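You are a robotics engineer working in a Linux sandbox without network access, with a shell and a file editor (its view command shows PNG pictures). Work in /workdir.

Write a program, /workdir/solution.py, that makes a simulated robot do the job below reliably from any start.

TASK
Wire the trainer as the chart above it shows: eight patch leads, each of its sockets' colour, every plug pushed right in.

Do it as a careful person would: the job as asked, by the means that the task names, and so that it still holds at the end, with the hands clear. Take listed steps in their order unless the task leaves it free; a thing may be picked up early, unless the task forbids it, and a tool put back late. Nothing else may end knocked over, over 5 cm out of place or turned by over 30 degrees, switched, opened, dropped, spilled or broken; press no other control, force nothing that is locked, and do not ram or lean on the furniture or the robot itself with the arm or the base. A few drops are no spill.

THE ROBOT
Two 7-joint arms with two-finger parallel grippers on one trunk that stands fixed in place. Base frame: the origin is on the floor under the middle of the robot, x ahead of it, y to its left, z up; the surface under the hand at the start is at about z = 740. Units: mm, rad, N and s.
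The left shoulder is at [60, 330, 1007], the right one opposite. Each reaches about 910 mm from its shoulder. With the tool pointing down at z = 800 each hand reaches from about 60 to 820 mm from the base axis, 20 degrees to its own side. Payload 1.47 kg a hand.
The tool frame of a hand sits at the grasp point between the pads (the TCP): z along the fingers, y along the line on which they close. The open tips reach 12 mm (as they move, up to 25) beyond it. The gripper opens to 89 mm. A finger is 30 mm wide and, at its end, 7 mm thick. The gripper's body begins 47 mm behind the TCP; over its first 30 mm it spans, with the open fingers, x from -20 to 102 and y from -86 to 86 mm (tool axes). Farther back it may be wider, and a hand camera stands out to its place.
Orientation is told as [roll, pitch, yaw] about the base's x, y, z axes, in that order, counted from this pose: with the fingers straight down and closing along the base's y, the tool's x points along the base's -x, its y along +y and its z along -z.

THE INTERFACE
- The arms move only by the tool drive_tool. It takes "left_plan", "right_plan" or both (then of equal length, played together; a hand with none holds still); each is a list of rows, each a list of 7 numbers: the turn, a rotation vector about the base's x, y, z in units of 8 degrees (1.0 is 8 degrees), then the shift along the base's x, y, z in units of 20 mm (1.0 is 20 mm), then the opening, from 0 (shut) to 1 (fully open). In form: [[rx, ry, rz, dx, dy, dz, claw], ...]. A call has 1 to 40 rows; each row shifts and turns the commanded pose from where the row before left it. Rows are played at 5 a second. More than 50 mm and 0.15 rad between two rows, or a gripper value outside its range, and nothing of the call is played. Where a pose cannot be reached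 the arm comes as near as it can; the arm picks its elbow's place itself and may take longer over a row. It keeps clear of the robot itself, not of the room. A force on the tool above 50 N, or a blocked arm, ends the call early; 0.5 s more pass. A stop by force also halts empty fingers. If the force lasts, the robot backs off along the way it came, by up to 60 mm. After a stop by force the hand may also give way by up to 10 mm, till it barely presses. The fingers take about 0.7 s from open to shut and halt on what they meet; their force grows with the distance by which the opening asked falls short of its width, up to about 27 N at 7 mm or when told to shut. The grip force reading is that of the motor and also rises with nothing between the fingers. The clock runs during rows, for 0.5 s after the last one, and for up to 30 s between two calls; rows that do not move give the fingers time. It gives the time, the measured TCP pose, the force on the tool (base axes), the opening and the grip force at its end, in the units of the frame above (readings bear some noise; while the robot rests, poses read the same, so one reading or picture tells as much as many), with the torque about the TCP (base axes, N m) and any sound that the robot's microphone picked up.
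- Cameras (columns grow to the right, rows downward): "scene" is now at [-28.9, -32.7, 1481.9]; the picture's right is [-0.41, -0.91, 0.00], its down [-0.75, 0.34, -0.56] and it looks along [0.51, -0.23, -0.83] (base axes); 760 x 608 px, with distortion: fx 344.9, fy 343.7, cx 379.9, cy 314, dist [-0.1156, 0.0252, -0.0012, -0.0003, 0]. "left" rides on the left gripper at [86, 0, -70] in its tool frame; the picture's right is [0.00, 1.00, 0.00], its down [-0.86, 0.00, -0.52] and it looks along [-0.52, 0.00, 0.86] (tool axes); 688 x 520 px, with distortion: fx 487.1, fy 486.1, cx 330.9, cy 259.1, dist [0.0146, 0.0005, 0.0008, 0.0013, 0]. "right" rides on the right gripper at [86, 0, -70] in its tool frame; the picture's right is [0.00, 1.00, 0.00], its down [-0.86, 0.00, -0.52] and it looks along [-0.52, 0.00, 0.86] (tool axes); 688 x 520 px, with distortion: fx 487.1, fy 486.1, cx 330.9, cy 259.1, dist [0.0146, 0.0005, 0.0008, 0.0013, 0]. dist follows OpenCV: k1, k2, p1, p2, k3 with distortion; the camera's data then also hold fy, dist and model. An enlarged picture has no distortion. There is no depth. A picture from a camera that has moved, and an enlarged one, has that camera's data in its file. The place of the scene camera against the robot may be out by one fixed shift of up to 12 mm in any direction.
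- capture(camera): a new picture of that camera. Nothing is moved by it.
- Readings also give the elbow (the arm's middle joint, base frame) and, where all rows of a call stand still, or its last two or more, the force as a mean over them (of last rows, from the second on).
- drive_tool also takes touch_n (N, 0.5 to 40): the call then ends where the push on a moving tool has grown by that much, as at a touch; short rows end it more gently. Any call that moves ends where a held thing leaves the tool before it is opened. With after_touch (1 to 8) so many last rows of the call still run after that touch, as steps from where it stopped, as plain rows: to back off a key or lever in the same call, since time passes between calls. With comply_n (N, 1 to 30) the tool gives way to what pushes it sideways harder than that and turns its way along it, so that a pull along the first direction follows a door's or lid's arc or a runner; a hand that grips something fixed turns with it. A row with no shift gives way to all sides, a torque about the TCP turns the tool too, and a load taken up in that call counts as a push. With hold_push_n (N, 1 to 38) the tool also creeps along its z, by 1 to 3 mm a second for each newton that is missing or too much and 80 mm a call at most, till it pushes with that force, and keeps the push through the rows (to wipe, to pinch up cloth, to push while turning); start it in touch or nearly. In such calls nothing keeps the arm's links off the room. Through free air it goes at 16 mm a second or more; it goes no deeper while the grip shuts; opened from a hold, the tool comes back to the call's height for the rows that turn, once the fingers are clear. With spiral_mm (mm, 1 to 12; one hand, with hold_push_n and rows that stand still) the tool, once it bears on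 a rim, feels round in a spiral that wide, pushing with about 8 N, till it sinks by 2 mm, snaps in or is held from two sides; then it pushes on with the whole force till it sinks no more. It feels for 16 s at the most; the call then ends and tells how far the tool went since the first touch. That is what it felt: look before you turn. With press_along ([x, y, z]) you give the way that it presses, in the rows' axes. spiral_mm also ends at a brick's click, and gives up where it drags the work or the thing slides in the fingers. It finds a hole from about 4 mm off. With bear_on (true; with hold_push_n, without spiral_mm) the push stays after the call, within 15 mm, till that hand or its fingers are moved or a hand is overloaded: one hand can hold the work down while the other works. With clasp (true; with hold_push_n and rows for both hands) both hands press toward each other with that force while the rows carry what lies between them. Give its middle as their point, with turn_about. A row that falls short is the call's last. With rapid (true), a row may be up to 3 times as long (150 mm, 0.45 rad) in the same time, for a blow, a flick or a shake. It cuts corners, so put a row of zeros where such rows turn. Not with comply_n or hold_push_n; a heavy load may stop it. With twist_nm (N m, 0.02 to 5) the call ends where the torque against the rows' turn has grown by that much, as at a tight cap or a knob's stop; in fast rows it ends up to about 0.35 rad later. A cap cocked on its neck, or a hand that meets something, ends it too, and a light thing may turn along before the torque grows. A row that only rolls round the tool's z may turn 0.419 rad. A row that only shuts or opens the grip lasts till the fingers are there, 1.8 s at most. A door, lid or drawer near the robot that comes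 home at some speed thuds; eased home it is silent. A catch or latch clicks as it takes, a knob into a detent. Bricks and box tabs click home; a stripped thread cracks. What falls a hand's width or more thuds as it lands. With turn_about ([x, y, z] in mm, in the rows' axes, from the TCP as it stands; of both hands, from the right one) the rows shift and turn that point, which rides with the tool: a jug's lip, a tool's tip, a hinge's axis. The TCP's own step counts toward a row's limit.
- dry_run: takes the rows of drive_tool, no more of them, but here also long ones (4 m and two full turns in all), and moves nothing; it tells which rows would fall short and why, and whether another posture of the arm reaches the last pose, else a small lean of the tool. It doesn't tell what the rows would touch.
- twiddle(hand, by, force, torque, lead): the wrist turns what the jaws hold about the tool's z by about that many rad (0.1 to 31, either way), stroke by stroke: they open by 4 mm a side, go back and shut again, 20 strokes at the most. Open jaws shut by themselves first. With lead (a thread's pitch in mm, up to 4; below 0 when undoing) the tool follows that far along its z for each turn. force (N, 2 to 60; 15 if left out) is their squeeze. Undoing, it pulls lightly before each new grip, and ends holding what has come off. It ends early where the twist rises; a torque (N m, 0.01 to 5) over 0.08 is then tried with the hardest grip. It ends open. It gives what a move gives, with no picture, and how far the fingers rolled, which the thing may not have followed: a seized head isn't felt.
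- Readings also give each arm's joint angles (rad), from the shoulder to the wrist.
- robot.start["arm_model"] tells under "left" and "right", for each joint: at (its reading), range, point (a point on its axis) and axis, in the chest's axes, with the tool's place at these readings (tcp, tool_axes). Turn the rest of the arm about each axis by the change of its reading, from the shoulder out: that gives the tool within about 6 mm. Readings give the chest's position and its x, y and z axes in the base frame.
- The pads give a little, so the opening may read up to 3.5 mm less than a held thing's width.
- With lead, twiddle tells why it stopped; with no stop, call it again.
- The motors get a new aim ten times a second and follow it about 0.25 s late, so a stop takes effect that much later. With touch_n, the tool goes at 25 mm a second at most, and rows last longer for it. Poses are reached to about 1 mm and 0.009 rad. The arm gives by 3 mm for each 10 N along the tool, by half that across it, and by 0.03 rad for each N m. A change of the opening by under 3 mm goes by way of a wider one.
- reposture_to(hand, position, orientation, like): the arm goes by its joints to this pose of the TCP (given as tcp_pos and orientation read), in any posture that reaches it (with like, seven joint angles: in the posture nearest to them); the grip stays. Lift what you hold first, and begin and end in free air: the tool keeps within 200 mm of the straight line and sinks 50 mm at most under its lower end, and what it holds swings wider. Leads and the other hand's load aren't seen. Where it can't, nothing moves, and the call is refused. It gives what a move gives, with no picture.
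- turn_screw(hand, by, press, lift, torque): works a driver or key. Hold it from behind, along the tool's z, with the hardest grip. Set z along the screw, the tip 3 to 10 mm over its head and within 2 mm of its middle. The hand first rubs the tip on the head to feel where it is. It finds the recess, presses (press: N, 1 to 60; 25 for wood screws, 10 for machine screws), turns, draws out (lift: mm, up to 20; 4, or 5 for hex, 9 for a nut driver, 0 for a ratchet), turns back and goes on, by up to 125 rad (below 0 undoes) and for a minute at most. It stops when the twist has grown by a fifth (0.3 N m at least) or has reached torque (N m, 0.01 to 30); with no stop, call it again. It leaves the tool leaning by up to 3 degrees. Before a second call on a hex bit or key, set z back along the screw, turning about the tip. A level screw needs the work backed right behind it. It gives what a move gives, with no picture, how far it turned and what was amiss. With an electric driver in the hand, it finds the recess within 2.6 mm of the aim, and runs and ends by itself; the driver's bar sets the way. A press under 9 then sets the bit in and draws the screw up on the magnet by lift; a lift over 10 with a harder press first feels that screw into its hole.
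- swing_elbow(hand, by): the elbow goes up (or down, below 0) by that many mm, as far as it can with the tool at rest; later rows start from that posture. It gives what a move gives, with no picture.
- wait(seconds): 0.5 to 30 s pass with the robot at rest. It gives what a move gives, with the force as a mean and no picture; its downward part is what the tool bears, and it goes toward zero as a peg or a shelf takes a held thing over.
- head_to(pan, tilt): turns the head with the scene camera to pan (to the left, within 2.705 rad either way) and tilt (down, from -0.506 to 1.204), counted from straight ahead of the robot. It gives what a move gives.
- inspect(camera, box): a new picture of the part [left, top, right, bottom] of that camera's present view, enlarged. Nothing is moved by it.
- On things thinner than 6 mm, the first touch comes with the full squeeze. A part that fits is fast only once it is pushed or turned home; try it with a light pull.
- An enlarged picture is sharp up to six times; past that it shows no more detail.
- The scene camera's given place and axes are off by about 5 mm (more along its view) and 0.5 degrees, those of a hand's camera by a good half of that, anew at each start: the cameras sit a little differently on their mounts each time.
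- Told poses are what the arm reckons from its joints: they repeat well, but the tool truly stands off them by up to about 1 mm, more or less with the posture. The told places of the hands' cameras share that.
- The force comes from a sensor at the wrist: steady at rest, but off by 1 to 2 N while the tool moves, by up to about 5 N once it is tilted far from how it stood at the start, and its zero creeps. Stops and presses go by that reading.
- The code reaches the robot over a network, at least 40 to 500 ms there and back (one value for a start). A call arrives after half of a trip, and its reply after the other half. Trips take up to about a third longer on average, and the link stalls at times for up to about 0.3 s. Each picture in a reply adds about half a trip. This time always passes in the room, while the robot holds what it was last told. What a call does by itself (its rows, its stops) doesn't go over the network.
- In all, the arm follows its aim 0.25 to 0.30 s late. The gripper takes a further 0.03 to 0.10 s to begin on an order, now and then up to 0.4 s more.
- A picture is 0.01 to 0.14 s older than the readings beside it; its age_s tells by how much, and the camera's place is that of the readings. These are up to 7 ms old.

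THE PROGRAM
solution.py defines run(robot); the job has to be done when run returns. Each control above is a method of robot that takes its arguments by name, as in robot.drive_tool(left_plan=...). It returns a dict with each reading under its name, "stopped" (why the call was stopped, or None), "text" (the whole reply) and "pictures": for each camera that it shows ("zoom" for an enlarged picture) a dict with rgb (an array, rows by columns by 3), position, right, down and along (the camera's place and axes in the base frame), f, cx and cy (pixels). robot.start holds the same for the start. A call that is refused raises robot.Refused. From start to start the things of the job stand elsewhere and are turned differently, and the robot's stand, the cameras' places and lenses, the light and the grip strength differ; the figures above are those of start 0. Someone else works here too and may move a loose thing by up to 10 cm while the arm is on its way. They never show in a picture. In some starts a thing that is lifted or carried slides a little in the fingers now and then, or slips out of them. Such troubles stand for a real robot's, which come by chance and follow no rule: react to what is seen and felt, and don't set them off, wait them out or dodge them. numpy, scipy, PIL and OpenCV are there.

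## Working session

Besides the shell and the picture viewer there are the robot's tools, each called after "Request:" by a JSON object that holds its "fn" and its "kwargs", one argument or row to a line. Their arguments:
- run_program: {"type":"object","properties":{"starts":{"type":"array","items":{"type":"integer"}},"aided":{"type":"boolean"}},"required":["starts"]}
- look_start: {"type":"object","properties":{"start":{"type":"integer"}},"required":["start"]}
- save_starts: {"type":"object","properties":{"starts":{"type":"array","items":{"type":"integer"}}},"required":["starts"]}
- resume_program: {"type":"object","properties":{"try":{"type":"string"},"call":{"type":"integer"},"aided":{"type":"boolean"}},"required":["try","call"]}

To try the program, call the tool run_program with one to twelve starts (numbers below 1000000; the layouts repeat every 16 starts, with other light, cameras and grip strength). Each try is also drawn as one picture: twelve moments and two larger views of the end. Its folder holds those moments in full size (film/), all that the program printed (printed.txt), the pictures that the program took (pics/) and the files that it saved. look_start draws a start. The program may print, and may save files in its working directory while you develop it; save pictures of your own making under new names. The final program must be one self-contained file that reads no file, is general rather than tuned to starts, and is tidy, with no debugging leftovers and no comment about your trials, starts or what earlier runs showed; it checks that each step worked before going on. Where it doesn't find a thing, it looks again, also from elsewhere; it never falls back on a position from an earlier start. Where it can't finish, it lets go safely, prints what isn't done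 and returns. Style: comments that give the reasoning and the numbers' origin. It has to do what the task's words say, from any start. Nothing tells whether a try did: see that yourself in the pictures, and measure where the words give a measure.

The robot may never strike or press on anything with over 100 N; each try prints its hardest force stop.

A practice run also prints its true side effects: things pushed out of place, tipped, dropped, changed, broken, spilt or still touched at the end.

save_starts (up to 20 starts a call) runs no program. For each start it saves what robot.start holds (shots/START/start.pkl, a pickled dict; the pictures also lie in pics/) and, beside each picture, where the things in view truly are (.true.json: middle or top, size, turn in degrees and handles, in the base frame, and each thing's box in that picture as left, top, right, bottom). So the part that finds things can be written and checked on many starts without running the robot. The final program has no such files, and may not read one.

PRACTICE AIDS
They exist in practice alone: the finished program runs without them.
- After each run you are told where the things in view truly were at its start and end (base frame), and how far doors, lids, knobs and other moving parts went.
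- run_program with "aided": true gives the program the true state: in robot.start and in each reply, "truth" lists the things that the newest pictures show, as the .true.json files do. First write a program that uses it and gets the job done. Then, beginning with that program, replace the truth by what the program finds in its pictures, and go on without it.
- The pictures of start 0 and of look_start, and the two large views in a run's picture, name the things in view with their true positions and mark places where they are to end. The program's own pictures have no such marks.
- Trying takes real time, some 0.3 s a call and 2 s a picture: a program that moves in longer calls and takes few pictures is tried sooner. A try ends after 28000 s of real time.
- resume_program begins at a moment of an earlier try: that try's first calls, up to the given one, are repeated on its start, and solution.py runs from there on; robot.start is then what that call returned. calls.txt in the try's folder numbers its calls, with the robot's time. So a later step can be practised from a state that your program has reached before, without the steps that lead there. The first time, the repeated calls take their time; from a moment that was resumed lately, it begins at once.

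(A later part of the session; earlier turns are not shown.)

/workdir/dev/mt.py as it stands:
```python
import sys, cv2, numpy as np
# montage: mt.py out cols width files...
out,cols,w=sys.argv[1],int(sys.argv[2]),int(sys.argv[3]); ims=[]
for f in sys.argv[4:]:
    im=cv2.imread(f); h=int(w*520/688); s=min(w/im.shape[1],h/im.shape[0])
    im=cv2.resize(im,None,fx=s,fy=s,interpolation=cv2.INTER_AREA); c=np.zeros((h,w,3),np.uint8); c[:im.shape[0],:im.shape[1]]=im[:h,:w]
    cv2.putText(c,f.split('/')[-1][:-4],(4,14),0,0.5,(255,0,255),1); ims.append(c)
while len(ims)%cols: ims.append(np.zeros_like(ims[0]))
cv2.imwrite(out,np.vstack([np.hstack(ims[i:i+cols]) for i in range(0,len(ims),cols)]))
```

Request:
{"fn": "run_program", "kwargs": {
  "starts": [84,85,86,87,89,91,92,94,95,96,97,114]
}}

```text
start 84: the program ran to its end; ended at 1179 s after 630 calls; force stops 0; side effects: none; picture: runs/027_start84/film.png
truly, at the start (base frame, mm): red patch lead middle [469.0, 352.0, 745.0]; red plug middle [443.0, 263.0, 746.0], turned -18.0 degrees; red plug middle [468.0, 250.0, 746.0], turned -21.0 degrees; blue patch lead middle [628.0, 492.0, 743.0]; blue plug middle [583.0, 401.0, 746.0], turned -16.0 degrees; blue plug middle [619.0, 391.0, 746.0], turned -16.0 degrees; yellow patch lead middle [343.0, 355.0, 743.0]; yellow plug middle [344.0, 254.0, 746.0], turned 11.0 degrees; yellow plug middle [381.0, 261.0, 746.0], turned 11.0 degrees; yellow patch lead middle [533.0, -272.0, 743.0]; yellow plug middle [504.0, -175.0, 746.0], turned 6.0 degrees; yellow plug middle [542.0, -171.0, 746.0], turned 6.0 degrees; yellow patch lead middle [414.0, 440.0, 743.0]; yellow plug middle [418.0, 339.0, 746.0], turned 13.0 degrees; yellow plug middle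 [455.0, 348.0, 746.0], turned 13.0 degrees; green patch lead middle [442.0, -129.0, 748.0]
truly, at the end (base frame, mm): red patch lead middle [474.0, 237.0, 865.0]; red plug middle [518.0, 215.0, 807.0], turned 98.0 degrees; red plug middle [578.0, 257.0, 868.0], turned 98.0 degrees; blue patch lead middle [482.0, 208.0, 878.0]; blue plug middle [518.0, 257.0, 808.0], turned 99.0 degrees; blue plug middle [578.0, 215.0, 867.0], turned 97.0 degrees; yellow patch lead middle [470.0, 161.0, 868.0]; yellow plug middle [578.0, 173.0, 867.0], turned 14.0 degrees; yellow plug middle [518.0, 131.0, 807.0], turned 99.0 degrees; yellow patch lead middle [481.0, 112.0, 878.0]; yellow plug middle [518.0, 47.0, 808.0], turned 115.0 degrees; yellow plug middle [578.0, 131.0, 868.0], turned 117.0 degrees; yellow patch lead middle [485.0, 102.0, 867.0]; yellow plug middle [518.0, 173.0, 807.0], turned 98.0 degrees; yellow plug middle [578.0, 89.0, 867.0], turned 98.0 degrees; green patch lead middle [510.0, 15.0, 866.0]
  88 s  The lower row's socket 4 has its plug.
 167 s  The lower row's socket 5 has its plug.
 242 s  The lower row's socket 6 has its plug.
 291 s  The upper row's socket 4 has its plug.
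 354 s  The lower row's socket 7 has its plug.
 402 s  The upper row's socket 6 has its plug.
 470 s  The lower row's socket 8 has its plug.
 550 s  The upper row's socket 7 has its plug.
 601 s  Setback: a cord lies across the upper row's socket 8.
 697 s  Setback: the plug didn't snap into the upper row's socket 8.
 778 s  The upper row's socket 8 has its plug.
 843 s  The lower row's socket 3 has its plug.
 892 s  The upper row's socket 5 has its plug.
 937 s  The upper row's socket 3 has its plug.
 999 s  The lower row's socket 2 has its plug.
1064 s  The lower row's socket 1 has its plug.
1107 s  The upper row's socket 2 has its plug.
1167 s  The upper row's socket 1 has its plug.
1179 s  All eight leads are in.

start 85: the program ran to its end; ended at 1127 s after 586 calls; force stops 0; side effects: none; picture: runs/027_start85/film.png
truly, at the start (base frame, mm): red patch lead middle [282.0, 276.0, 743.0]; red plug middle [332.0, 188.0, 746.0], turned 40.0 degrees; red plug middle [361.0, 212.0, 746.0], turned 40.0 degrees; blue patch lead middle [661.0, 397.0, 743.0]; blue plug middle [634.0, 299.0, 746.0], turned -5.0 degrees; blue plug middle [672.0, 296.0, 746.0], turned -5.0 degrees; yellow patch lead middle [291.0, 438.0, 743.0]; yellow plug middle [282.0, 337.0, 746.0], turned 6.0 degrees; yellow plug middle [320.0, 340.0, 746.0], turned 6.0 degrees; yellow patch lead middle [471.0, -316.0, 743.0]; yellow plug middle [457.0, -216.0, 746.0], turned -3.0 degrees; yellow plug middle [495.0, -218.0, 746.0], turned -3.0 degrees; yellow patch lead middle [459.0, 392.0, 743.0]; yellow plug middle [417.0, 300.0, 746.0], turned -14.0 degrees; yellow plug middle [453.0, 291.0, 746.0], turned -14.0 degrees; green patch lead middle [402.0, -225.0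, 743.0]
truly, at the end (base frame, mm): red patch lead middle [419.0, 199.0, 868.0]; red plug middle [528.0, 207.0, 867.0], turned -45.0 degrees; red plug middle [468.0, 165.0, 808.0], turned 98.0 degrees; blue patch lead middle [430.0, 176.0, 901.0]; blue plug middle [468.0, 207.0, 807.0], turned 99.0 degrees; blue plug middle [528.0, 165.0, 867.0], turned -166.0 degrees; yellow patch lead middle [435.0, 111.0, 849.0]; yellow plug middle [528.0, 123.0, 868.0], turned 16.0 degrees; yellow plug middle [468.0, 81.0, 807.0], turned 99.0 degrees; yellow patch lead middle [435.0, 64.0, 870.0]; yellow plug middle [468.0, -3.0, 807.0], turned 115.0 degrees; yellow plug middle [528.0, 81.0, 867.0], turned 118.0 degrees; yellow patch lead middle [434.0, 54.0, 865.0]; yellow plug middle [468.0, 123.0, 807.0], turned 99.0 degrees; yellow plug middle [528.0, 39.0, 867.0], turned 97.0 degrees; green patch lead middle [434.0, 6.0, 877.0]
  97 s  The lower row's socket 4 has its plug.
 176 s  The lower row's socket 5 has its plug.
 256 s  The lower row's socket 6 has its plug.
 299 s  Setback: the free yellow plug couldn't be taken as it lay.
 374 s  The upper row's socket 4 has its plug.
 437 s  The lower row's socket 7 has its plug.
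 483 s  The upper row's socket 6 has its plug.
 521 s  Setback: a lead had to be moved first.
 593 s  The lower row's socket 8 has its plug.
 636 s  The upper row's socket 7 has its plug.
 682 s  The upper row's socket 8 has its plug.
 748 s  The lower row's socket 3 has its plug.
 798 s  The upper row's socket 5 has its plug.
 864 s  The upper row's socket 3 has its plug.
 926 s  The lower row's socket 2 has its plug.
1004 s  The lower row's socket 1 has its plug.
1070 s  The upper row's socket 2 has its plug.
1113 s  The upper row's socket 1 has its plug.
1127 s  All eight leads are in.

start 86: the program ran to its end; ended at 1100 s after 594 calls; force stops 0; side effects: none; picture: runs/027_start86/film.png
truly, at the start (base frame, mm): red patch lead middle [412.0, 214.0, 743.0]; red plug middle [348.0, 136.0, 746.0], turned -28.0 degrees; red plug middle [382.0, 118.0, 746.0], turned -28.0 degrees; blue patch lead middle [567.0, 324.0, 743.0]; blue plug middle [541.0, 226.0, 746.0], turned -4.0 degrees; blue plug middle [579.0, 223.0, 746.0], turned -4.0 degrees; yellow patch lead middle [309.0, 367.0, 743.0]; yellow plug middle [319.0, 266.0, 746.0], turned 17.0 degrees; yellow plug middle [356.0, 277.0, 746.0], turned 16.0 degrees; yellow patch lead middle [401.0, -272.0, 745.0]; yellow plug middle [351.0, -187.0, 746.0], turned 24.0 degrees; yellow plug middle [386.0, -172.0, 746.0], turned 23.0 degrees; yellow patch lead middle [390.0, 304.0, 743.0]; yellow plug middle [362.0, 205.0, 746.0], turned 1.0 degrees; yellow plug middle [401.0, 206.0, 746.0], turned 1.0 degrees; green patch lead middle [412.0, -374.0, 744.0]
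truly, at the end (base frame, mm): red patch lead middle [418.0, 95.0, 871.0]; red plug middle [528.0, 107.0, 868.0], turned -45.0 degrees; red plug middle [468.0, 65.0, 808.0], turned 91.0 degrees; blue patch lead middle [432.0, 58.0, 877.0]; blue plug middle [468.0, 107.0, 808.0], turned 98.0 degrees; blue plug middle [528.0, 65.0, 867.0], turned 97.0 degrees; yellow patch lead middle [424.0, -3.0, 896.0]; yellow plug middle [468.0, -19.0, 807.0], turned 98.0 degrees; yellow plug middle [528.0, 23.0, 867.0], turned 64.0 degrees; yellow patch lead middle [428.0, -54.0, 873.0]; yellow plug middle [528.0, -19.0, 867.0], turned -135.0 degrees; yellow plug middle [468.0, -103.0, 807.0], turned 114.0 degrees; yellow patch lead middle [432.0, -38.0, 880.0]; yellow plug middle [468.0, 23.0, 807.0], turned 91.0 degrees; yellow plug middle [528.0, -61.0, 868.0], turned 89.0 degrees; green patch lead middle [433.0, -94.0, 876.0]
  92 s  The lower row's socket 4 has its plug.
 176 s  The lower row's socket 5 has its plug.
 251 s  The lower row's socket 6 has its plug.
 300 s  The upper row's socket 4 has its plug.
 361 s  The lower row's socket 7 has its plug.
 408 s  The upper row's socket 6 has its plug.
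 471 s  The lower row's socket 8 has its plug.
 517 s  The upper row's socket 7 has its plug.
 562 s  The upper row's socket 8 has its plug.
 636 s  The lower row's socket 3 has its plug.
 682 s  The upper row's socket 5 has its plug.
 716 s  Setback: the free yellow plug couldn't be taken as it lay.
 790 s  The upper row's socket 3 has its plug.
 854 s  The lower row's socket 2 has its plug.
 930 s  The lower row's socket 1 has its plug.
 956 s  Setback: the fingers came down on something.
 997 s  Setback: the free blue plug couldn't be taken as it lay.
1047 s  The upper row's socket 2 has its plug.
1088 s  The upper row's socket 1 has its plug.
1100 s  All eight leads are in.

start 87: the program ran to its end; ended at 1126 s after 582 calls; force stops 0; side effects: none; picture: runs/027_start87/film.png
truly, at the start (base frame, mm): red patch lead middle [298.0, 391.0, 743.0]; red plug middle [308.0, 291.0, 746.0], turned 17.0 degrees; red plug middle [344.0, 301.0, 746.0], turned 17.0 degrees; blue patch lead middle [655.0, 499.0, 743.0]; blue plug middle [615.0, 406.0, 746.0], turned -12.0 degrees; blue plug middle [652.0, 398.0, 746.0], turned -12.0 degrees; yellow patch lead middle [381.0, 473.0, 743.0]; yellow plug middle [379.0, 372.0, 746.0], turned 10.0 degrees; yellow plug middle [416.0, 378.0, 746.0], turned 10.0 degrees; yellow patch lead middle [300.0, -67.0, 743.0]; yellow plug middle [334.0, 28.0, 746.0], turned -31.0 degrees; yellow plug middle [367.0, 8.0, 746.0], turned -31.0 degrees; yellow patch lead middle [497.0, 478.0, 743.0]; yellow plug middle [487.0, 377.0, 746.0], turned 5.0 degrees; yellow plug middle [524.0, 380.0, 746.0], turned 5.0 degrees; green patch lead middle [432.0, -161.0, 743.0]
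truly, at the end (base frame, mm): red patch lead middle [419.0, 298.0, 869.0]; red plug middle [528.0, 307.0, 867.0], turned -45.0 degrees; red plug middle [468.0, 265.0, 808.0], turned 98.0 degrees; blue patch lead middle [431.0, 259.0, 877.0]; blue plug middle [468.0, 307.0, 807.0], turned 99.0 degrees; blue plug middle [528.0, 265.0, 867.0], turned 98.0 degrees; yellow patch lead middle [423.0, 192.0, 893.0]; yellow plug middle [528.0, 223.0, 867.0], turned 16.0 degrees; yellow plug middle [468.0, 181.0, 808.0], turned 98.0 degrees; yellow patch lead middle [428.0, 138.0, 877.0]; yellow plug middle [528.0, 181.0, 868.0], turned -135.0 degrees; yellow plug middle [468.0, 97.0, 807.0], turned 114.0 degrees; yellow patch lead middle [433.0, 160.0, 877.0]; yellow plug middle [468.0, 223.0, 807.0], turned 98.0 degrees; yellow plug middle [528.0, 139.0, 868.0], turned 98.0 degrees; green patch lead middle [433.0, 106.0, 873.0]
  89 s  The lower row's socket 4 has its plug.
 177 s  The lower row's socket 5 has its plug.
 249 s  The lower row's socket 6 has its plug.
 302 s  The upper row's socket 4 has its plug.
 369 s  The lower row's socket 7 has its plug.
 414 s  The upper row's socket 6 has its plug.
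 457 s  Setback: a lead had to be moved first.
 534 s  The lower row's socket 8 has its plug.
 602 s  The upper row's socket 7 has its plug.
 648 s  The upper row's socket 8 has its plug.
 712 s  The lower row's socket 3 has its plug.
 760 s  The upper row's socket 5 has its plug.
 819 s  The upper row's socket 3 has its plug.
 882 s  The lower row's socket 2 has its plug.
 956 s  The lower row's socket 1 has its plug.
 992 s  Setback: the free blue plug couldn't be taken as it lay.
1072 s  The upper row's socket 2 has its plug.
1112 s  The upper row's socket 1 has its plug.
1126 s  All eight leads are in.

start 89: the program ran to its end; ended at 1081 s after 572 calls; force stops 0; side effects: none; picture: runs/027_start89/film.png
truly, at the start (base frame, mm): red patch lead middle [522.0, 179.0, 743.0]; red plug middle [482.0, 86.0, 746.0], turned -13.0 degrees; red plug middle [519.0, 77.0, 746.0], turned -13.0 degrees; blue patch lead middle [657.0, 310.0, 743.0]; blue plug middle [640.0, 210.0, 746.0], turned 1.0 degrees; blue plug middle [678.0, 211.0, 746.0], turned 1.0 degrees; yellow patch lead middle [499.0, 304.0, 743.0]; yellow plug middle [482.0, 204.0, 746.0], turned 1.0 degrees; yellow plug middle [520.0, 205.0, 746.0], turned 1.0 degrees; yellow patch lead middle [590.0, -414.0, 743.0]; yellow plug middle [556.0, -318.0, 746.0], turned 8.0 degrees; yellow plug middle [594.0, -313.0, 746.0], turned 8.0 degrees; yellow patch lead middle [580.0, 278.0, 743.0]; yellow plug middle [564.0, 178.0, 746.0], turned 1.0 degrees; yellow plug middle [602.0, 179.0, 746.0], turned 1.0 degrees; green patch lead middle [457.0, -317.0, 743.0]
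truly, at the end (base frame, mm): red patch lead middle [521.0, 87.0, 884.0]; red plug middle [568.0, 65.0, 808.0], turned 98.0 degrees; red plug middle [628.0, 107.0, 867.0], turned 97.0 degrees; blue patch lead middle [582.0, 103.0, 852.0]; blue plug middle [568.0, 107.0, 807.0], turned 99.0 degrees; blue plug middle [628.0, 65.0, 868.0], turned 97.0 degrees; yellow patch lead middle [522.0, -1.0, 888.0]; yellow plug middle [568.0, -19.0, 808.0], turned 99.0 degrees; yellow plug middle [628.0, 23.0, 867.0], turned 98.0 degrees; yellow patch lead middle [535.0, -36.0, 869.0]; yellow plug middle [568.0, -103.0, 807.0], turned 114.0 degrees; yellow plug middle [628.0, -19.0, 868.0], turned 116.0 degrees; yellow patch lead middle [523.0, -27.0, 878.0]; yellow plug middle [628.0, -61.0, 867.0], turned -46.0 degrees; yellow plug middle [568.0, 23.0, 808.0], turned 99.0 degrees; green patch lead middle [524.0, -133.0, 869.0]
  92 s  The lower row's socket 4 has its plug.
 175 s  The lower row's socket 5 has its plug.
 254 s  The lower row's socket 6 has its plug.
 302 s  The upper row's socket 4 has its plug.
 364 s  The lower row's socket 7 has its plug.
 413 s  The upper row's socket 6 has its plug.
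 450 s  Setback: a lead had to be moved first.
 523 s  The lower row's socket 8 has its plug.
 570 s  The upper row's socket 7 has its plug.
 627 s  The upper row's socket 8 has its plug.
 705 s  The lower row's socket 3 has its plug.
 756 s  The upper row's socket 5 has its plug.
 800 s  The upper row's socket 3 has its plug.
 866 s  The lower row's socket 2 has its plug.
 956 s  The lower row's socket 1 has its plug.
1021 s  The upper row's socket 2 has its plug.
1063 s  The upper row's socket 1 has its plug.
1081 s  All eight leads are in.

start 91: the program ran to its end; ended at 3583 s after 1635 calls; force stops 5, the hardest at 76 N; side effects: none; picture: runs/027_start91/film.png
truly, at the start (base frame, mm): red patch lead middle [522.0, 357.0, 747.0]; red plug middle [507.0, 259.0, 746.0], turned 0.0 degrees; red plug middle [545.0, 259.0, 746.0], turned -1.0 degrees; blue patch lead middle [747.0, 490.0, 743.0]; blue plug middle [752.0, 389.0, 746.0], turned 14.0 degrees; blue plug middle [789.0, 398.0, 746.0], turned 14.0 degrees; yellow patch lead middle [415.0, 408.0, 743.0]; yellow plug middle [444.0, 311.0, 746.0], turned 27.0 degrees; yellow plug middle [478.0, 328.0, 746.0], turned 27.0 degrees; yellow patch lead middle [465.0, -142.0, 748.0]; yellow plug middle [490.0, -44.0, 746.0], turned -30.0 degrees; yellow plug middle [523.0, -62.0, 746.0], turned -30.0 degrees; yellow patch lead middle [534.0, 426.0, 743.0]; yellow plug middle [556.0, 327.0, 746.0], turned 23.0 degrees; yellow plug middle [591.0, 342.0, 746.0], turned 23.0 degrees; green patch lead middle [557.0, -207.0, 743.0]
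truly, at the end (base frame, mm): red patch lead middle [571.0, 250.0, 864.0]; red plug middle [678.0, 257.0, 867.0], turned 34.0 degrees; red plug middle [618.0, 215.0, 808.0], turned 99.0 degrees; blue patch lead middle [587.0, 201.0, 873.0]; blue plug middle [618.0, 257.0, 808.0], turned 99.0 degrees; blue plug middle [678.0, 215.0, 868.0], turned 108.0 degrees; yellow patch lead middle [478.0, 225.0, 748.0]; yellow plug middle [501.0, 159.0, 747.0], turned 135.0 degrees; yellow plug middle [434.0, 289.0, 746.0], turned 159.0 degrees; yellow patch lead middle [593.0, 97.0, 823.0]; yellow plug middle [536.0, 176.0, 748.0], turned 50.0 degrees; yellow plug middle [618.0, 47.0, 808.0], turned 115.0 degrees; yellow patch lead middle [578.0, 169.0, 876.0]; yellow plug middle [618.0, 131.0, 807.0], turned -161.0 degrees; yellow plug middle [678.0, 173.0, 868.0], turned -72.0 degrees; green patch lead middle [581.0, 21.0, 859.0]
 plug couldn't be taken as it lay.
1686 s  Setback: the right hand was stopped: stopped in row 30 (right hand): the force on the tool changed by as much as was asked; the commanded pose now lies on the row's line, as far along as the tool got.
1722 s  Setback: the free yellow plug couldn't be taken as it lay.
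1746 s  Setback: neither hand can get at the lower row's socket 6.
1785 s  Setback: the free yellow plug couldn't be taken as it lay.
1830 s  The plug is drawn from the lower row's socket 4 again.
1846 s  Setback: the left hand was stopped: stopped in row 4 (left hand): the force on the tool changed by as much as was asked; the commanded pose now lies on the row's line, as far along as the tool got.
2040 s  The lower row's socket 4 has its plug.
2103 s  Setback: the fingers didn't close on the yellow lead alone.
2141 s  Setback: the left hand was stopped: stopped in row 4 (left hand): the held thing left the tool; the commanded pose is now the measured one.
2219 s  Setback: a cord lies across the upper row's socket 3.
2305 s  The upper row's socket 3 has its plug.
2352 s  Setback: the free yellow plug couldn't be taken as it lay.
2408 s  Setback: the free yellow plug couldn't be taken as it lay.
2460 s  Setback: the free yellow plug couldn't be taken as it lay.
2514 s  Setback: the free yellow plug couldn't be taken as it lay.
2568 s  Setback: the free yellow plug couldn't be taken as it lay.
2641 s  Setback: no plug could be pulled from the upper row's socket 5.
2691 s  Setback: the free yellow plug couldn't be taken as it lay.
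2759 s  Setback: no plug could be pulled from the upper row's socket 5.
2810 s  Setback: the free yellow plug couldn't be taken as it lay.
2886 s  Setback: no plug could be pulled from the upper row's socket 5.
2939 s  Setback: the free yellow plug couldn't be taken as it lay.
3014 s  Setback: no plug could be pulled from the upper row's socket 5.
3065 s  Setback: the free yellow plug couldn't be taken as it lay.
3136 s  Setback: no plug could be pulled from the upper row's socket 5.
3185 s  Setback: the free yellow plug couldn't be taken as it lay.
3254 s  Setback: no plug could be pulled from the upper row's socket 5.
3330 s  The lower row's socket 2 has its plug.
3383 s  Setback: a lead had to be moved first.
3455 s  The lower row's socket 1 has its plug.
3512 s  The upper row's socket 2 has its plug.
3560 s  The upper row's socket 1 has its plug.
3583 s  Not done: no plug in the upper row's socket 4, lower row's socket 3.

start 92: the program ran to its end; ended at 1229 s after 569 calls; force stops 0; side effects: none; picture: runs/027_start92/film.png
truly, at the start (base frame, mm): red patch lead middle [555.0, 348.0, 743.0]; red plug middle [535.0, 249.0, 746.0], turned -1.0 degrees; red plug middle [573.0, 249.0, 746.0], turned -1.0 degrees; blue patch lead middle [769.0, 314.0, 743.0]; blue plug middle [805.0, 220.0, 746.0], turned 32.0 degrees; blue plug middle [837.0, 239.0, 746.0], turned 32.0 degrees; yellow patch lead middle [464.0, 285.0, 743.0]; yellow plug middle [434.0, 188.0, 746.0], turned -6.0 degrees; yellow plug middle [472.0, 184.0, 746.0], turned -6.0 degrees; yellow patch lead middle [572.0, -266.0, 745.0]; yellow plug middle [542.0, -170.0, 746.0], turned 3.0 degrees; yellow plug middle [580.0, -168.0, 746.0], turned 3.0 degrees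; yellow patch lead middle [625.0, 332.0, 743.0]; yellow plug middle [625.0, 230.0, 746.0], turned 11.0 degrees; yellow plug middle [662.0, 237.0, 746.0], turned 11.0 degrees; green patch lead middle [576.0, -379.0, 743.0]
truly, at the end (base frame, mm): red patch lead middle [568.0, 146.0, 870.0]; red plug middle [678.0, 157.0, 867.0], turned -38.0 degrees; red plug middle [618.0, 115.0, 808.0], turned 98.0 degrees; blue patch lead middle [611.0, 153.0, 838.0]; blue plug middle [678.0, 115.0, 868.0], turned -78.0 degrees; blue plug middle [618.0, 157.0, 807.0], turned 99.0 degrees; yellow patch lead middle [568.0, 62.0, 878.0]; yellow plug middle [678.0, 73.0, 868.0], turned -77.0 degrees; yellow plug middle [618.0, 31.0, 808.0], turned 98.0 degrees; yellow patch lead middle [586.0, 10.0, 872.0]; yellow plug middle [678.0, 31.0, 867.0], turned -75.0 degrees; yellow plug middle [618.0, -53.0, 808.0], turned -15.0 degrees; yellow patch lead middle [585.0, 4.0, 870.0]; yellow plug middle [618.0, 73.0, 808.0], turned 99.0 degrees; yellow plug middle [678.0, -11.0, 868.0], turned 102.0 degrees; green patch lead middle [633.0, -130.0, 856.0]
  96 s  The lower row's socket 4 has its plug.
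 188 s  The lower row's socket 5 has its plug.
 248 s  Setback: the right hand can't be turned with the lead in it.
 349 s  The lower row's socket 6 has its plug.
 402 s  The upper row's socket 4 has its plug.
 477 s  The lower row's socket 7 has its plug.
 531 s  The upper row's socket 6 has its plug.
 602 s  The lower row's socket 8 has its plug.
 653 s  The upper row's socket 7 has its plug.
 715 s  The upper row's socket 8 has its plug.
 794 s  The lower row's socket 3 has its plug.
 884 s  The upper row's socket 5 has its plug.
 931 s  The upper row's socket 3 has its plug.
 999 s  The lower row's socket 2 has its plug.
1091 s  The lower row's socket 1 has its plug.
1168 s  The upper row's socket 2 has its plug.
1214 s  The upper row's socket 1 has its plug.
1229 s  All eight leads are in.

start 94: the program ran to its end; ended at 1360 s after 648 calls; force stops 0; side effects: none; picture: runs/027_start94/film.png
truly, at the start (base frame, mm): red patch lead middle [274.0, 150.0, 743.0]; red plug middle [326.0, 66.0, 746.0], turned 39.0 degrees; red plug middle [355.0, 89.0, 746.0], turned 39.0 degrees; blue patch lead middle [544.0, 298.0, 743.0]; blue plug middle [530.0, 197.0, 746.0], turned 2.0 degrees; blue plug middle [567.0, 199.0, 746.0], turned 2.0 degrees; yellow patch lead middle [289.0, 306.0, 743.0]; yellow plug middle [271.0, 206.0, 746.0], turned 1.0 degrees; yellow plug middle [309.0, 206.0, 746.0], turned 1.0 degrees; yellow patch lead middle [354.0, -367.0, 743.0]; yellow plug middle [333.0, -268.0, 746.0], turned 1.0 degrees; yellow plug middle [371.0, -267.0, 746.0], turned 1.0 degrees; yellow patch lead middle [397.0, 269.0, 743.0]; yellow plug middle [402.0, 168.0, 746.0], turned 14.0 degrees; yellow plug middle [439.0, 177.0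, 746.0], turned 14.0 degrees; green patch lead middle [356.0, -443.0, 744.0]
truly, at the end (base frame, mm): red patch lead middle [390.0, 41.0, 884.0]; red plug middle [478.0, 57.0, 867.0], turned -176.0 degrees; red plug middle [418.0, 15.0, 807.0], turned 80.0 degrees; blue patch lead middle [386.0, 38.0, 876.0]; blue plug middle [478.0, 15.0, 868.0], turned 14.0 degrees; blue plug middle [418.0, 57.0, 808.0], turned 80.0 degrees; yellow patch lead middle [374.0, -91.0, 863.0]; yellow plug middle [478.0, -111.0, 867.0], turned -128.0 degrees; yellow plug middle [418.0, -27.0, 807.0], turned 91.0 degrees; yellow patch lead middle [385.0, -86.0, 867.0]; yellow plug middle [418.0, -153.0, 808.0], turned 114.0 degrees; yellow plug middle [478.0, -69.0, 867.0], turned -165.0 degrees; yellow patch lead middle [367.0, -38.0, 866.0]; yellow plug middle [418.0, -69.0, 807.0], turned 91.0 degrees; yellow plug middle [478.0, -27.0, 867.0], turned 45.0 degrees; green patch lead middle [387.0, -140.0, 867.0]
 110 s  The lower row's socket 4 has its plug.
 196 s  The lower row's socket 5 has its plug.
 274 s  The lower row's socket 6 has its plug.
 358 s  The upper row's socket 4 has its plug.
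 432 s  The lower row's socket 7 has its plug.
 485 s  The upper row's socket 6 has its plug.
 553 s  The lower row's socket 8 has its plug.
 606 s  The upper row's socket 7 has its plug.
 666 s  The upper row's socket 8 has its plug.
 747 s  The lower row's socket 3 has its plug.
 797 s  Setback: the fingers didn't close on the yellow lead alone.
 880 s  The upper row's socket 5 has its plug.
 951 s  The upper row's socket 3 has its plug.
 994 s  Setback: no way to the red plug.
1074 s  The lower row's socket 2 has its plug.
1130 s  Setback: a lead had to be moved first.
1226 s  The lower row's socket 1 has its plug.
1278 s  The upper row's socket 2 has its plug.
1346 s  The upper row's socket 1 has its plug.
1360 s  All eight leads are in.

start 95: the program ran to its end; ended at 1547 s after 745 calls; force stops 0; side effects: none; picture: runs/027_start95/film.png
truly, at the start (base frame, mm): red patch lead middle [556.0, 409.0, 743.0]; red plug middle [494.0, 328.0, 746.0], turned -27.0 degrees; red plug middle [528.0, 311.0, 746.0], turned -27.0 degrees; blue plug middle [780.0, 436.0, 746.0], turned -29.0 degrees; blue plug middle [813.0, 417.0, 746.0], turned -30.0 degrees; yellow patch lead middle [501.0, 512.0, 743.0]; yellow plug middle [443.0, 429.0, 746.0], turned -24.0 degrees; yellow plug middle [477.0, 413.0, 746.0], turned -24.0 degrees; yellow patch lead middle [625.0, -190.0, 743.0]; yellow plug middle [606.0, -90.0, 746.0], turned 0.0 degrees; yellow plug middle [644.0, -90.0, 746.0], turned 0.0 degrees; yellow patch lead middle [714.0, 486.0, 743.0]; yellow plug middle [690.0, 388.0, 746.0], turned -3.0 degrees; yellow plug middle [728.0, 386.0, 746.0], turned -3.0 degrees; green patch lead middle [546.0, -224.0, 743.0]; green plug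 middle [529.0, -124.0, 746.0], turned -2.0 degrees
truly, at the end (base frame, mm): red patch lead middle [570.0, 295.0, 867.0]; red plug middle [678.0, 307.0, 867.0], turned -16.0 degrees; red plug middle [618.0, 265.0, 807.0], turned 99.0 degrees; blue patch lead middle [584.0, 257.0, 876.0]; blue plug middle [618.0, 307.0, 807.0], turned 98.0 degrees; blue plug middle [678.0, 265.0, 867.0], turned 109.0 degrees; yellow patch lead middle [574.0, 214.0, 860.0]; yellow plug middle [678.0, 223.0, 868.0], turned 31.0 degrees; yellow plug middle [618.0, 181.0, 807.0], turned 98.0 degrees; yellow patch lead middle [593.0, 152.0, 858.0]; yellow plug middle [618.0, 97.0, 807.0], turned 114.0 degrees; yellow plug middle [678.0, 181.0, 868.0], turned 100.0 degrees; yellow patch lead middle [581.0, 160.0, 874.0]; yellow plug middle [618.0, 223.0, 807.0], turned 98.0 degrees; yellow plug middle [678.0, 139.0, 868.0], turned 70.0 degrees; green patch lead middle [572.0, 85.0, 875.0]
  91 s  The lower row's socket 4 has its plug.
 172 s  The lower row's socket 5 has its plug.
 254 s  The lower row's socket 6 has its plug.
 319 s  The upper row's socket 4 has its plug.
 390 s  The lower row's socket 7 has its plug.
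 442 s  The upper row's socket 6 has its plug.
 515 s  The lower row's socket 8 has its plug.
 567 s  The upper row's socket 7 has its plug.
 633 s  Setback: the plug didn't snap into the upper row's socket 8.
 737 s  The upper row's socket 8 has its plug.
 768 s  Setback: the left hand was stopped: stopped in row 6 (left hand): the held thing left the tool; the commanded pose is now the measured one.
 840 s  The lower row's socket 3 has its plug.
 895 s  Setback: the fingers came down on something.
 935 s  Setback: the free yellow plug couldn't be taken as it lay.
 995 s  The upper row's socket 5 has its plug.
1042 s  The upper row's socket 3 has its plug.
1107 s  The lower row's socket 2 has its plug.
1164 s  Setback: a lead had to be moved first.
1243 s  Setback: the plug didn't snap into the lower row's socket 1.
1348 s  The lower row's socket 1 has its plug.
1395 s  Setback: the free blue plug couldn't be taken as it lay.
1488 s  The upper row's socket 2 has its plug.
1532 s  The upper row's socket 1 has its plug.
1547 s  All eight leads are in.

start 96: the program ran to its end; ended at 1430 s after 665 calls; force stops 0; side effects: none; picture: runs/027_start96/film.png
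truly, at the start (base frame, mm): red patch lead middle [367.0, 0.0, 744.0]; red plug middle [345.0, -101.0, 746.0], turned 6.0 degrees; red plug middle [383.0, -97.0, 746.0], turned 6.0 degrees; blue patch lead middle [701.0, 43.0, 743.0]; blue plug middle [629.0, -29.0, 746.0], turned -35.0 degrees; blue plug middle [660.0, -50.0, 746.0], turned -35.0 degrees; yellow patch lead middle [354.0, 91.0, 743.0]; yellow plug middle [341.0, -9.0, 746.0], turned 3.0 degrees; yellow plug middle [378.0, -7.0, 746.0], turned 3.0 degrees; yellow patch lead middle [384.0, -494.0, 743.0]; yellow plug middle [358.0, -397.0, 746.0], turned 4.0 degrees; yellow plug middle [396.0, -394.0, 746.0], turned 4.0 degrees; yellow patch lead middle [515.0, 109.0, 743.0]; yellow plug middle [469.0, 19.0, 746.0], turned -17.0 degrees; yellow plug middle [505.0, 8.0, 746.0], turned -17.0 degrees; green patch lead middle [330.0, -461.0, 748.0]
truly, at the end (base frame, mm): red patch lead middle [420.0, -117.0, 884.0]; red plug middle [528.0, -93.0, 868.0], turned -82.0 degrees; red plug middle [468.0, -135.0, 808.0], turned 99.0 degrees; blue patch lead middle [432.0, -142.0, 878.0]; blue plug middle [468.0, -93.0, 807.0], turned 99.0 degrees; blue plug middle [528.0, -135.0, 868.0], turned 98.0 degrees; yellow patch lead middle [422.0, -229.0, 875.0]; yellow plug middle [528.0, -261.0, 868.0], turned -78.0 degrees; yellow plug middle [468.0, -177.0, 807.0], turned 99.0 degrees; yellow patch lead middle [451.0, -225.0, 862.0]; yellow plug middle [468.0, -303.0, 807.0], turned 115.0 degrees; yellow plug middle [528.0, -219.0, 867.0], turned 117.0 degrees; yellow patch lead middle [421.0, -207.0, 879.0]; yellow plug middle [468.0, -219.0, 807.0], turned -65.0 degrees; yellow plug middle [528.0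, -177.0, 868.0], turned 165.0 degrees; green patch lead middle [433.0, -335.0, 857.0]
 124 s  The lower row's socket 4 has its plug.
 216 s  The lower row's socket 5 has its plug.
 297 s  The lower row's socket 6 has its plug.
 370 s  The upper row's socket 4 has its plug.
 436 s  The lower row's socket 7 has its plug.
 487 s  The upper row's socket 6 has its plug.
 557 s  The lower row's socket 8 has its plug.
 603 s  The upper row's socket 7 has its plug.
 645 s  Setback: the free green plug couldn't be taken as it lay.
 733 s  The upper row's socket 8 has its plug.
 820 s  The lower row's socket 3 has its plug.
 892 s  The upper row's socket 5 has its plug.
 989 s  Setback: the yellow plug sits badly in the fingers.
1074 s  The upper row's socket 3 has its plug.
1155 s  The lower row's socket 2 has its plug.
1214 s  Setback: a lead had to be moved first.
1291 s  The lower row's socket 1 has its plug.
1357 s  The upper row's socket 2 has its plug.
1405 s  The upper row's socket 1 has its plug.
1430 s  All eight leads are in.

start 97: the program ran to its end; ended at 1482 s after 651 calls; force stops 0; side effects: none; picture: runs/027_start97/film.png
truly, at the start (base frame, mm): red patch lead middle [349.0, 257.0, 746.0]; red plug middle [290.0, 174.0, 746.0], turned -6.0 degrees; red plug middle [328.0, 171.0, 746.0], turned -6.0 degrees; blue patch lead middle [659.0, 349.0, 743.0]; blue plug middle [583.0, 282.0, 746.0], turned -38.0 degrees; blue plug middle [613.0, 258.0, 746.0], turned -38.0 degrees; yellow patch lead middle [292.0, 348.0, 743.0]; yellow plug middle [290.0, 246.0, 746.0], turned 9.0 degrees; yellow plug middle [327.0, 252.0, 746.0], turned 9.0 degrees; yellow patch lead middle [481.0, -362.0, 743.0]; yellow plug middle [459.0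, -263.0, 746.0], turned 1.0 degrees; yellow plug middle [497.0, -262.0, 746.0], turned 1.0 degrees; yellow patch lead middle [459.0, 325.0, 743.0]; yellow plug middle [458.0, 224.0, 746.0], turned 10.0 degrees; yellow plug middle [495.0, 230.0, 746.0], turned 10.0 degrees; green patch lead middle [395.0, -299.0, 743.0]
truly, at the end (base frame, mm): red patch lead middle [429.0, 153.0, 863.0]; red plug middle [528.0, 157.0, 867.0], turned 15.0 degrees; red plug middle [468.0, 115.0, 808.0], turned 99.0 degrees; blue patch lead middle [431.0, 108.0, 877.0]; blue plug middle [468.0, 157.0, 808.0], turned 98.0 degrees; blue plug middle [528.0, 115.0, 867.0], turned 68.0 degrees; yellow patch lead middle [428.0, 21.0, 880.0]; yellow plug middle [468.0, 73.0, 807.0], turned 98.0 degrees; yellow plug middle [528.0, -11.0, 867.0], turned 94.0 degrees; yellow patch lead middle [425.0, -5.0, 875.0]; yellow plug middle [528.0, 31.0, 867.0], turned -97.0 degrees; yellow plug middle [468.0, -53.0, 807.0], turned 114.0 degrees; yellow patch lead middle [454.0, 62.0, 865.0]; yellow plug middle [468.0, 31.0, 807.0], turned 98.0 degrees; yellow plug middle [528.0, 73.0, 868.0], turned -147.0 degrees; green patch lead middle [423.0, -81.0, 861.0]
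 123 s  The lower row's socket 4 has its plug.
 220 s  The lower row's socket 5 has its plug.
 307 s  The lower row's socket 6 has its plug.
 366 s  The upper row's socket 4 has its plug.
 438 s  The lower row's socket 7 has its plug.
 516 s  The upper row's socket 6 has its plug.
 586 s  The lower row's socket 8 has its plug.
 646 s  The upper row's socket 7 has its plug.
 704 s  The upper row's socket 8 has its plug.
 784 s  The lower row's socket 3 has its plug.
 810 s  Setback: the fingers came down on something.
 854 s  Setback: the fingers came down on something.
 923 s  The upper row's socket 5 has its plug.
1014 s  Setback: the plug didn't snap into the upper row's socket 3.
1091 s  The upper row's socket 3 has its plug.
1164 s  The lower row's socket 2 has its plug.
1222 s  Setback: a lead had to be moved first.
1309 s  The lower row's socket 1 has its plug.
1350 s  Setback: the free blue plug couldn't be taken as it lay.
1413 s  The upper row's socket 2 has its plug.
1466 s  The upper row's socket 1 has its plug.
1482 s  All eight leads are in.

start 114: the program ran to its end; ended at 2215 s after 936 calls; force stops 1, the hardest at 50 N; side effects: none; picture: runs/027_start114/film.png
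truly, at the start (base frame, mm): blue patch lead middle [528.0, 797.0, 743.0]; blue plug middle [531.0, 696.0, 746.0], turned 13.0 degrees; blue plug middle [568.0, 704.0, 746.0], turned 13.0 degrees; yellow patch lead middle [401.0, 182.0, 747.0]; yellow plug middle [339.0, 263.0, 746.0], turned 11.0 degrees; yellow plug middle [376.0, 270.0, 746.0], turned 11.0 degrees; yellow patch lead middle [464.0, 752.0, 743.0]; yellow plug middle [444.0, 653.0, 746.0], turned -1.0 degrees; yellow plug middle [482.0, 653.0, 746.0], turned -1.0 degrees; green patch lead middle [424.0, 71.0, 743.0]; green plug middle [393.0, 167.0, 746.0], turned 7.0 degrees; green plug middle [430.0, 172.0, 746.0], turned 7.0 degrees; green patch lead middle [625.0, 96.0, 743.0]; green plug middle [550.0, 164.0, 746.0], turned 37.0 degrees; green plug middle [581.0, 187.0, 746.0], turned 37.0 degrees; green patch lead middle [217.0, 41.0, 743.0]
truly, at the end (base frame, mm): red patch lead middle [370.0, 542.0, 877.0]; red plug middle [418.0, 515.0, 808.0], turned 98.0 degrees; red plug middle [478.0, 557.0, 867.0], turned 98.0 degrees; blue patch lead middle [381.0, 509.0, 878.0]; blue plug middle [418.0, 557.0, 808.0], turned 98.0 degrees; blue plug middle [478.0, 515.0, 867.0], turned 98.0 degrees; yellow patch lead middle [370.0, 399.0, 880.0]; yellow plug middle [478.0, 389.0, 867.0], turned -45.0 degrees; yellow plug middle [418.0, 431.0, 807.0], turned 98.0 degrees; yellow patch lead middle [404.0, 424.0, 864.0]; yellow plug middle [418.0, 347.0, 807.0], turned 115.0 degrees; yellow plug middle [478.0, 431.0, 868.0], turned -116.0 degrees; yellow patch lead middle [378.0, 477.0, 892.0]; yellow plug middle [418.0, 473.0, 808.0], turned 98.0 degrees; yellow plug middle [478.0, 473.0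, 867.0], turned 97.0 degrees; green patch lead middle [375.0, 345.0, 867.0]
  90 s  The lower row's socket 4 has its plug.
 192 s  The lower row's socket 5 has its plug.
 282 s  The lower row's socket 6 has its plug.
 352 s  The upper row's socket 4 has its plug.
 447 s  The lower row's socket 7 has its plug.
 530 s  The upper row's socket 6 has its plug.
 579 s  Setback: a lead had to be moved first.
 663 s  The lower row's socket 8 has its plug.
 762 s  The upper row's socket 7 has its plug.
 808 s  Setback: the free green plug couldn't be taken as it lay.
 864 s  Setback: the left hand can't be turned with the lead in it.
 941 s  Setback: the left hand can't be turned with the lead in it.
1017 s  Setback: the left hand can't be turned with the lead in it.
1096 s  Setback: the left hand can't be turned with the lead in it.
1152 s  Setback: the left arm was stopped: stopped (left hand): the force on the tool passed its limit at 50 N (the readings are from after the stop); the commanded pose is now the measured one.
1203 s  Setback: the free green plug couldn't be taken as it lay.
1262 s  Setback: the left hand can't be turned with the lead in it.
1368 s  The upper row's socket 8 has its plug.
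1444 s  The lower row's socket 3 has its plug.
1478 s  Setback: the fingers didn't close on the yellow lead alone.
1556 s  Setback: the left hand was stopped: stopped in row 7 (left hand): the force on the tool changed by as much as was asked; the commanded pose now lies on the row's line, as far along as the tool got.
1616 s  Setback: the free yellow plug couldn't be taken as it lay.
1697 s  Setback: the free yellow plug couldn't be taken as it lay.
1758 s  The upper row's socket 5 has its plug.
1821 s  The upper row's socket 3 has its plug.
1852 s  Setback: the fingers came down on something.
1899 s  Setback: a lead had to be moved first.
1941 s  Setback: a lead had to be moved first.
2011 s  The lower row's socket 2 has its plug.
2099 s  The lower row's socket 1 has its plug.
2150 s  The upper row's socket 2 has its plug.
2200 s  The upper row's socket 1 has its plug.
2215 s  All eight leads are in.
```

```bash
cd /workdir; head -32 runs/027_start91/printed.txt | cut -c1-150; F=""; for s in 84 85 86 87 89 92 94 95 96 97 114 91; do F="$F $(ls runs/027_start$s/pics/*.png | grep -E "left|right" | tail -1)"; done; python dev/mt.py tmp/a.png 3 688 $F; ls runs/024_start82
```

```text
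  98 s  The lower row's socket 4 has its plug.
 193 s  The lower row's socket 5 has its plug.
 278 s  The lower row's socket 6 has its plug.
 336 s  Setback: the right hand was stopped: stopped in row 6 (right hand): the force on the tool changed by as much as was asked; the commanded pose 
 425 s  Setback: the yellow plug keeps sliding from between the fingers.
 496 s  Setback: the free yellow plug couldn't be taken as it lay.
 589 s  The upper row's socket 4 has its plug.
 662 s  The lower row's socket 7 has its plug.
 718 s  The upper row's socket 6 has its plug.
 796 s  The lower row's socket 8 has its plug.
 877 s  The upper row's socket 7 has its plug.
 959 s  The upper row's socket 8 has its plug.
1068 s  The lower row's socket 3 has its plug.
1125 s  The upper row's socket 5 has its plug.
1163 s  Setback: the fingers came down on something.
1188 s  Setback: the left arm was stopped: stopped (left hand): the force on the tool passed its limit at 54 N (the readings are from after the stop);
1198 s  Setback: the left arm was stopped: stopped (left hand): the force on the tool passed its limit at 61 N (the readings are from after the stop);
1206 s  Setback: the left arm was stopped: stopped (left hand): the force on the tool passed its limit at 57 N (the readings are from after the stop);
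1215 s  Setback: the left arm was stopped: stopped (left hand): the force on the tool passed its limit at 76 N (the readings are from after the stop);
1224 s  Setback: the left arm was stopped: stopped (left hand): the force on the tool passed its limit at 66 N (the readings are from after the stop);
1293 s  Setback: the free yellow plug couldn't be taken as it lay.
1324 s  Setback: the free yellow plug couldn't be taken as it lay.
1368 s  Setback: the left hand was stopped: stopped in row 29 (left hand): the force on the tool changed by as much as was asked; the commanded pose n
1410 s  Setback: the free yellow plug couldn't be taken as it lay.
1451 s  Setback: the left hand was stopped: stopped in row 30 (left hand): the force on the tool changed by as much as was asked; the commanded pose n
1495 s  Setback: the free yellow plug couldn't be taken as it lay.
1530 s  Setback: the right hand was stopped: stopped in row 30 (right hand): the force on the tool changed by as much as was asked; the commanded pose
1564 s  Setback: the free yellow plug couldn't be taken as it lay.
1606 s  Setback: the left hand was stopped: stopped in row 30 (left hand): the force on the tool changed by as much as was asked; the commanded pose n
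1650 s  Setback: the free yellow plug couldn't be taken as it lay.
1686 s  Setback: the right hand was stopped: stopped in row 30 (right hand): the force on the tool changed by as much as was asked; the commanded pose
1722 s  Setback: the free yellow plug couldn't be taken as it lay.
calls.txt
film
film.png
pics
printed.txt
solution.py
```

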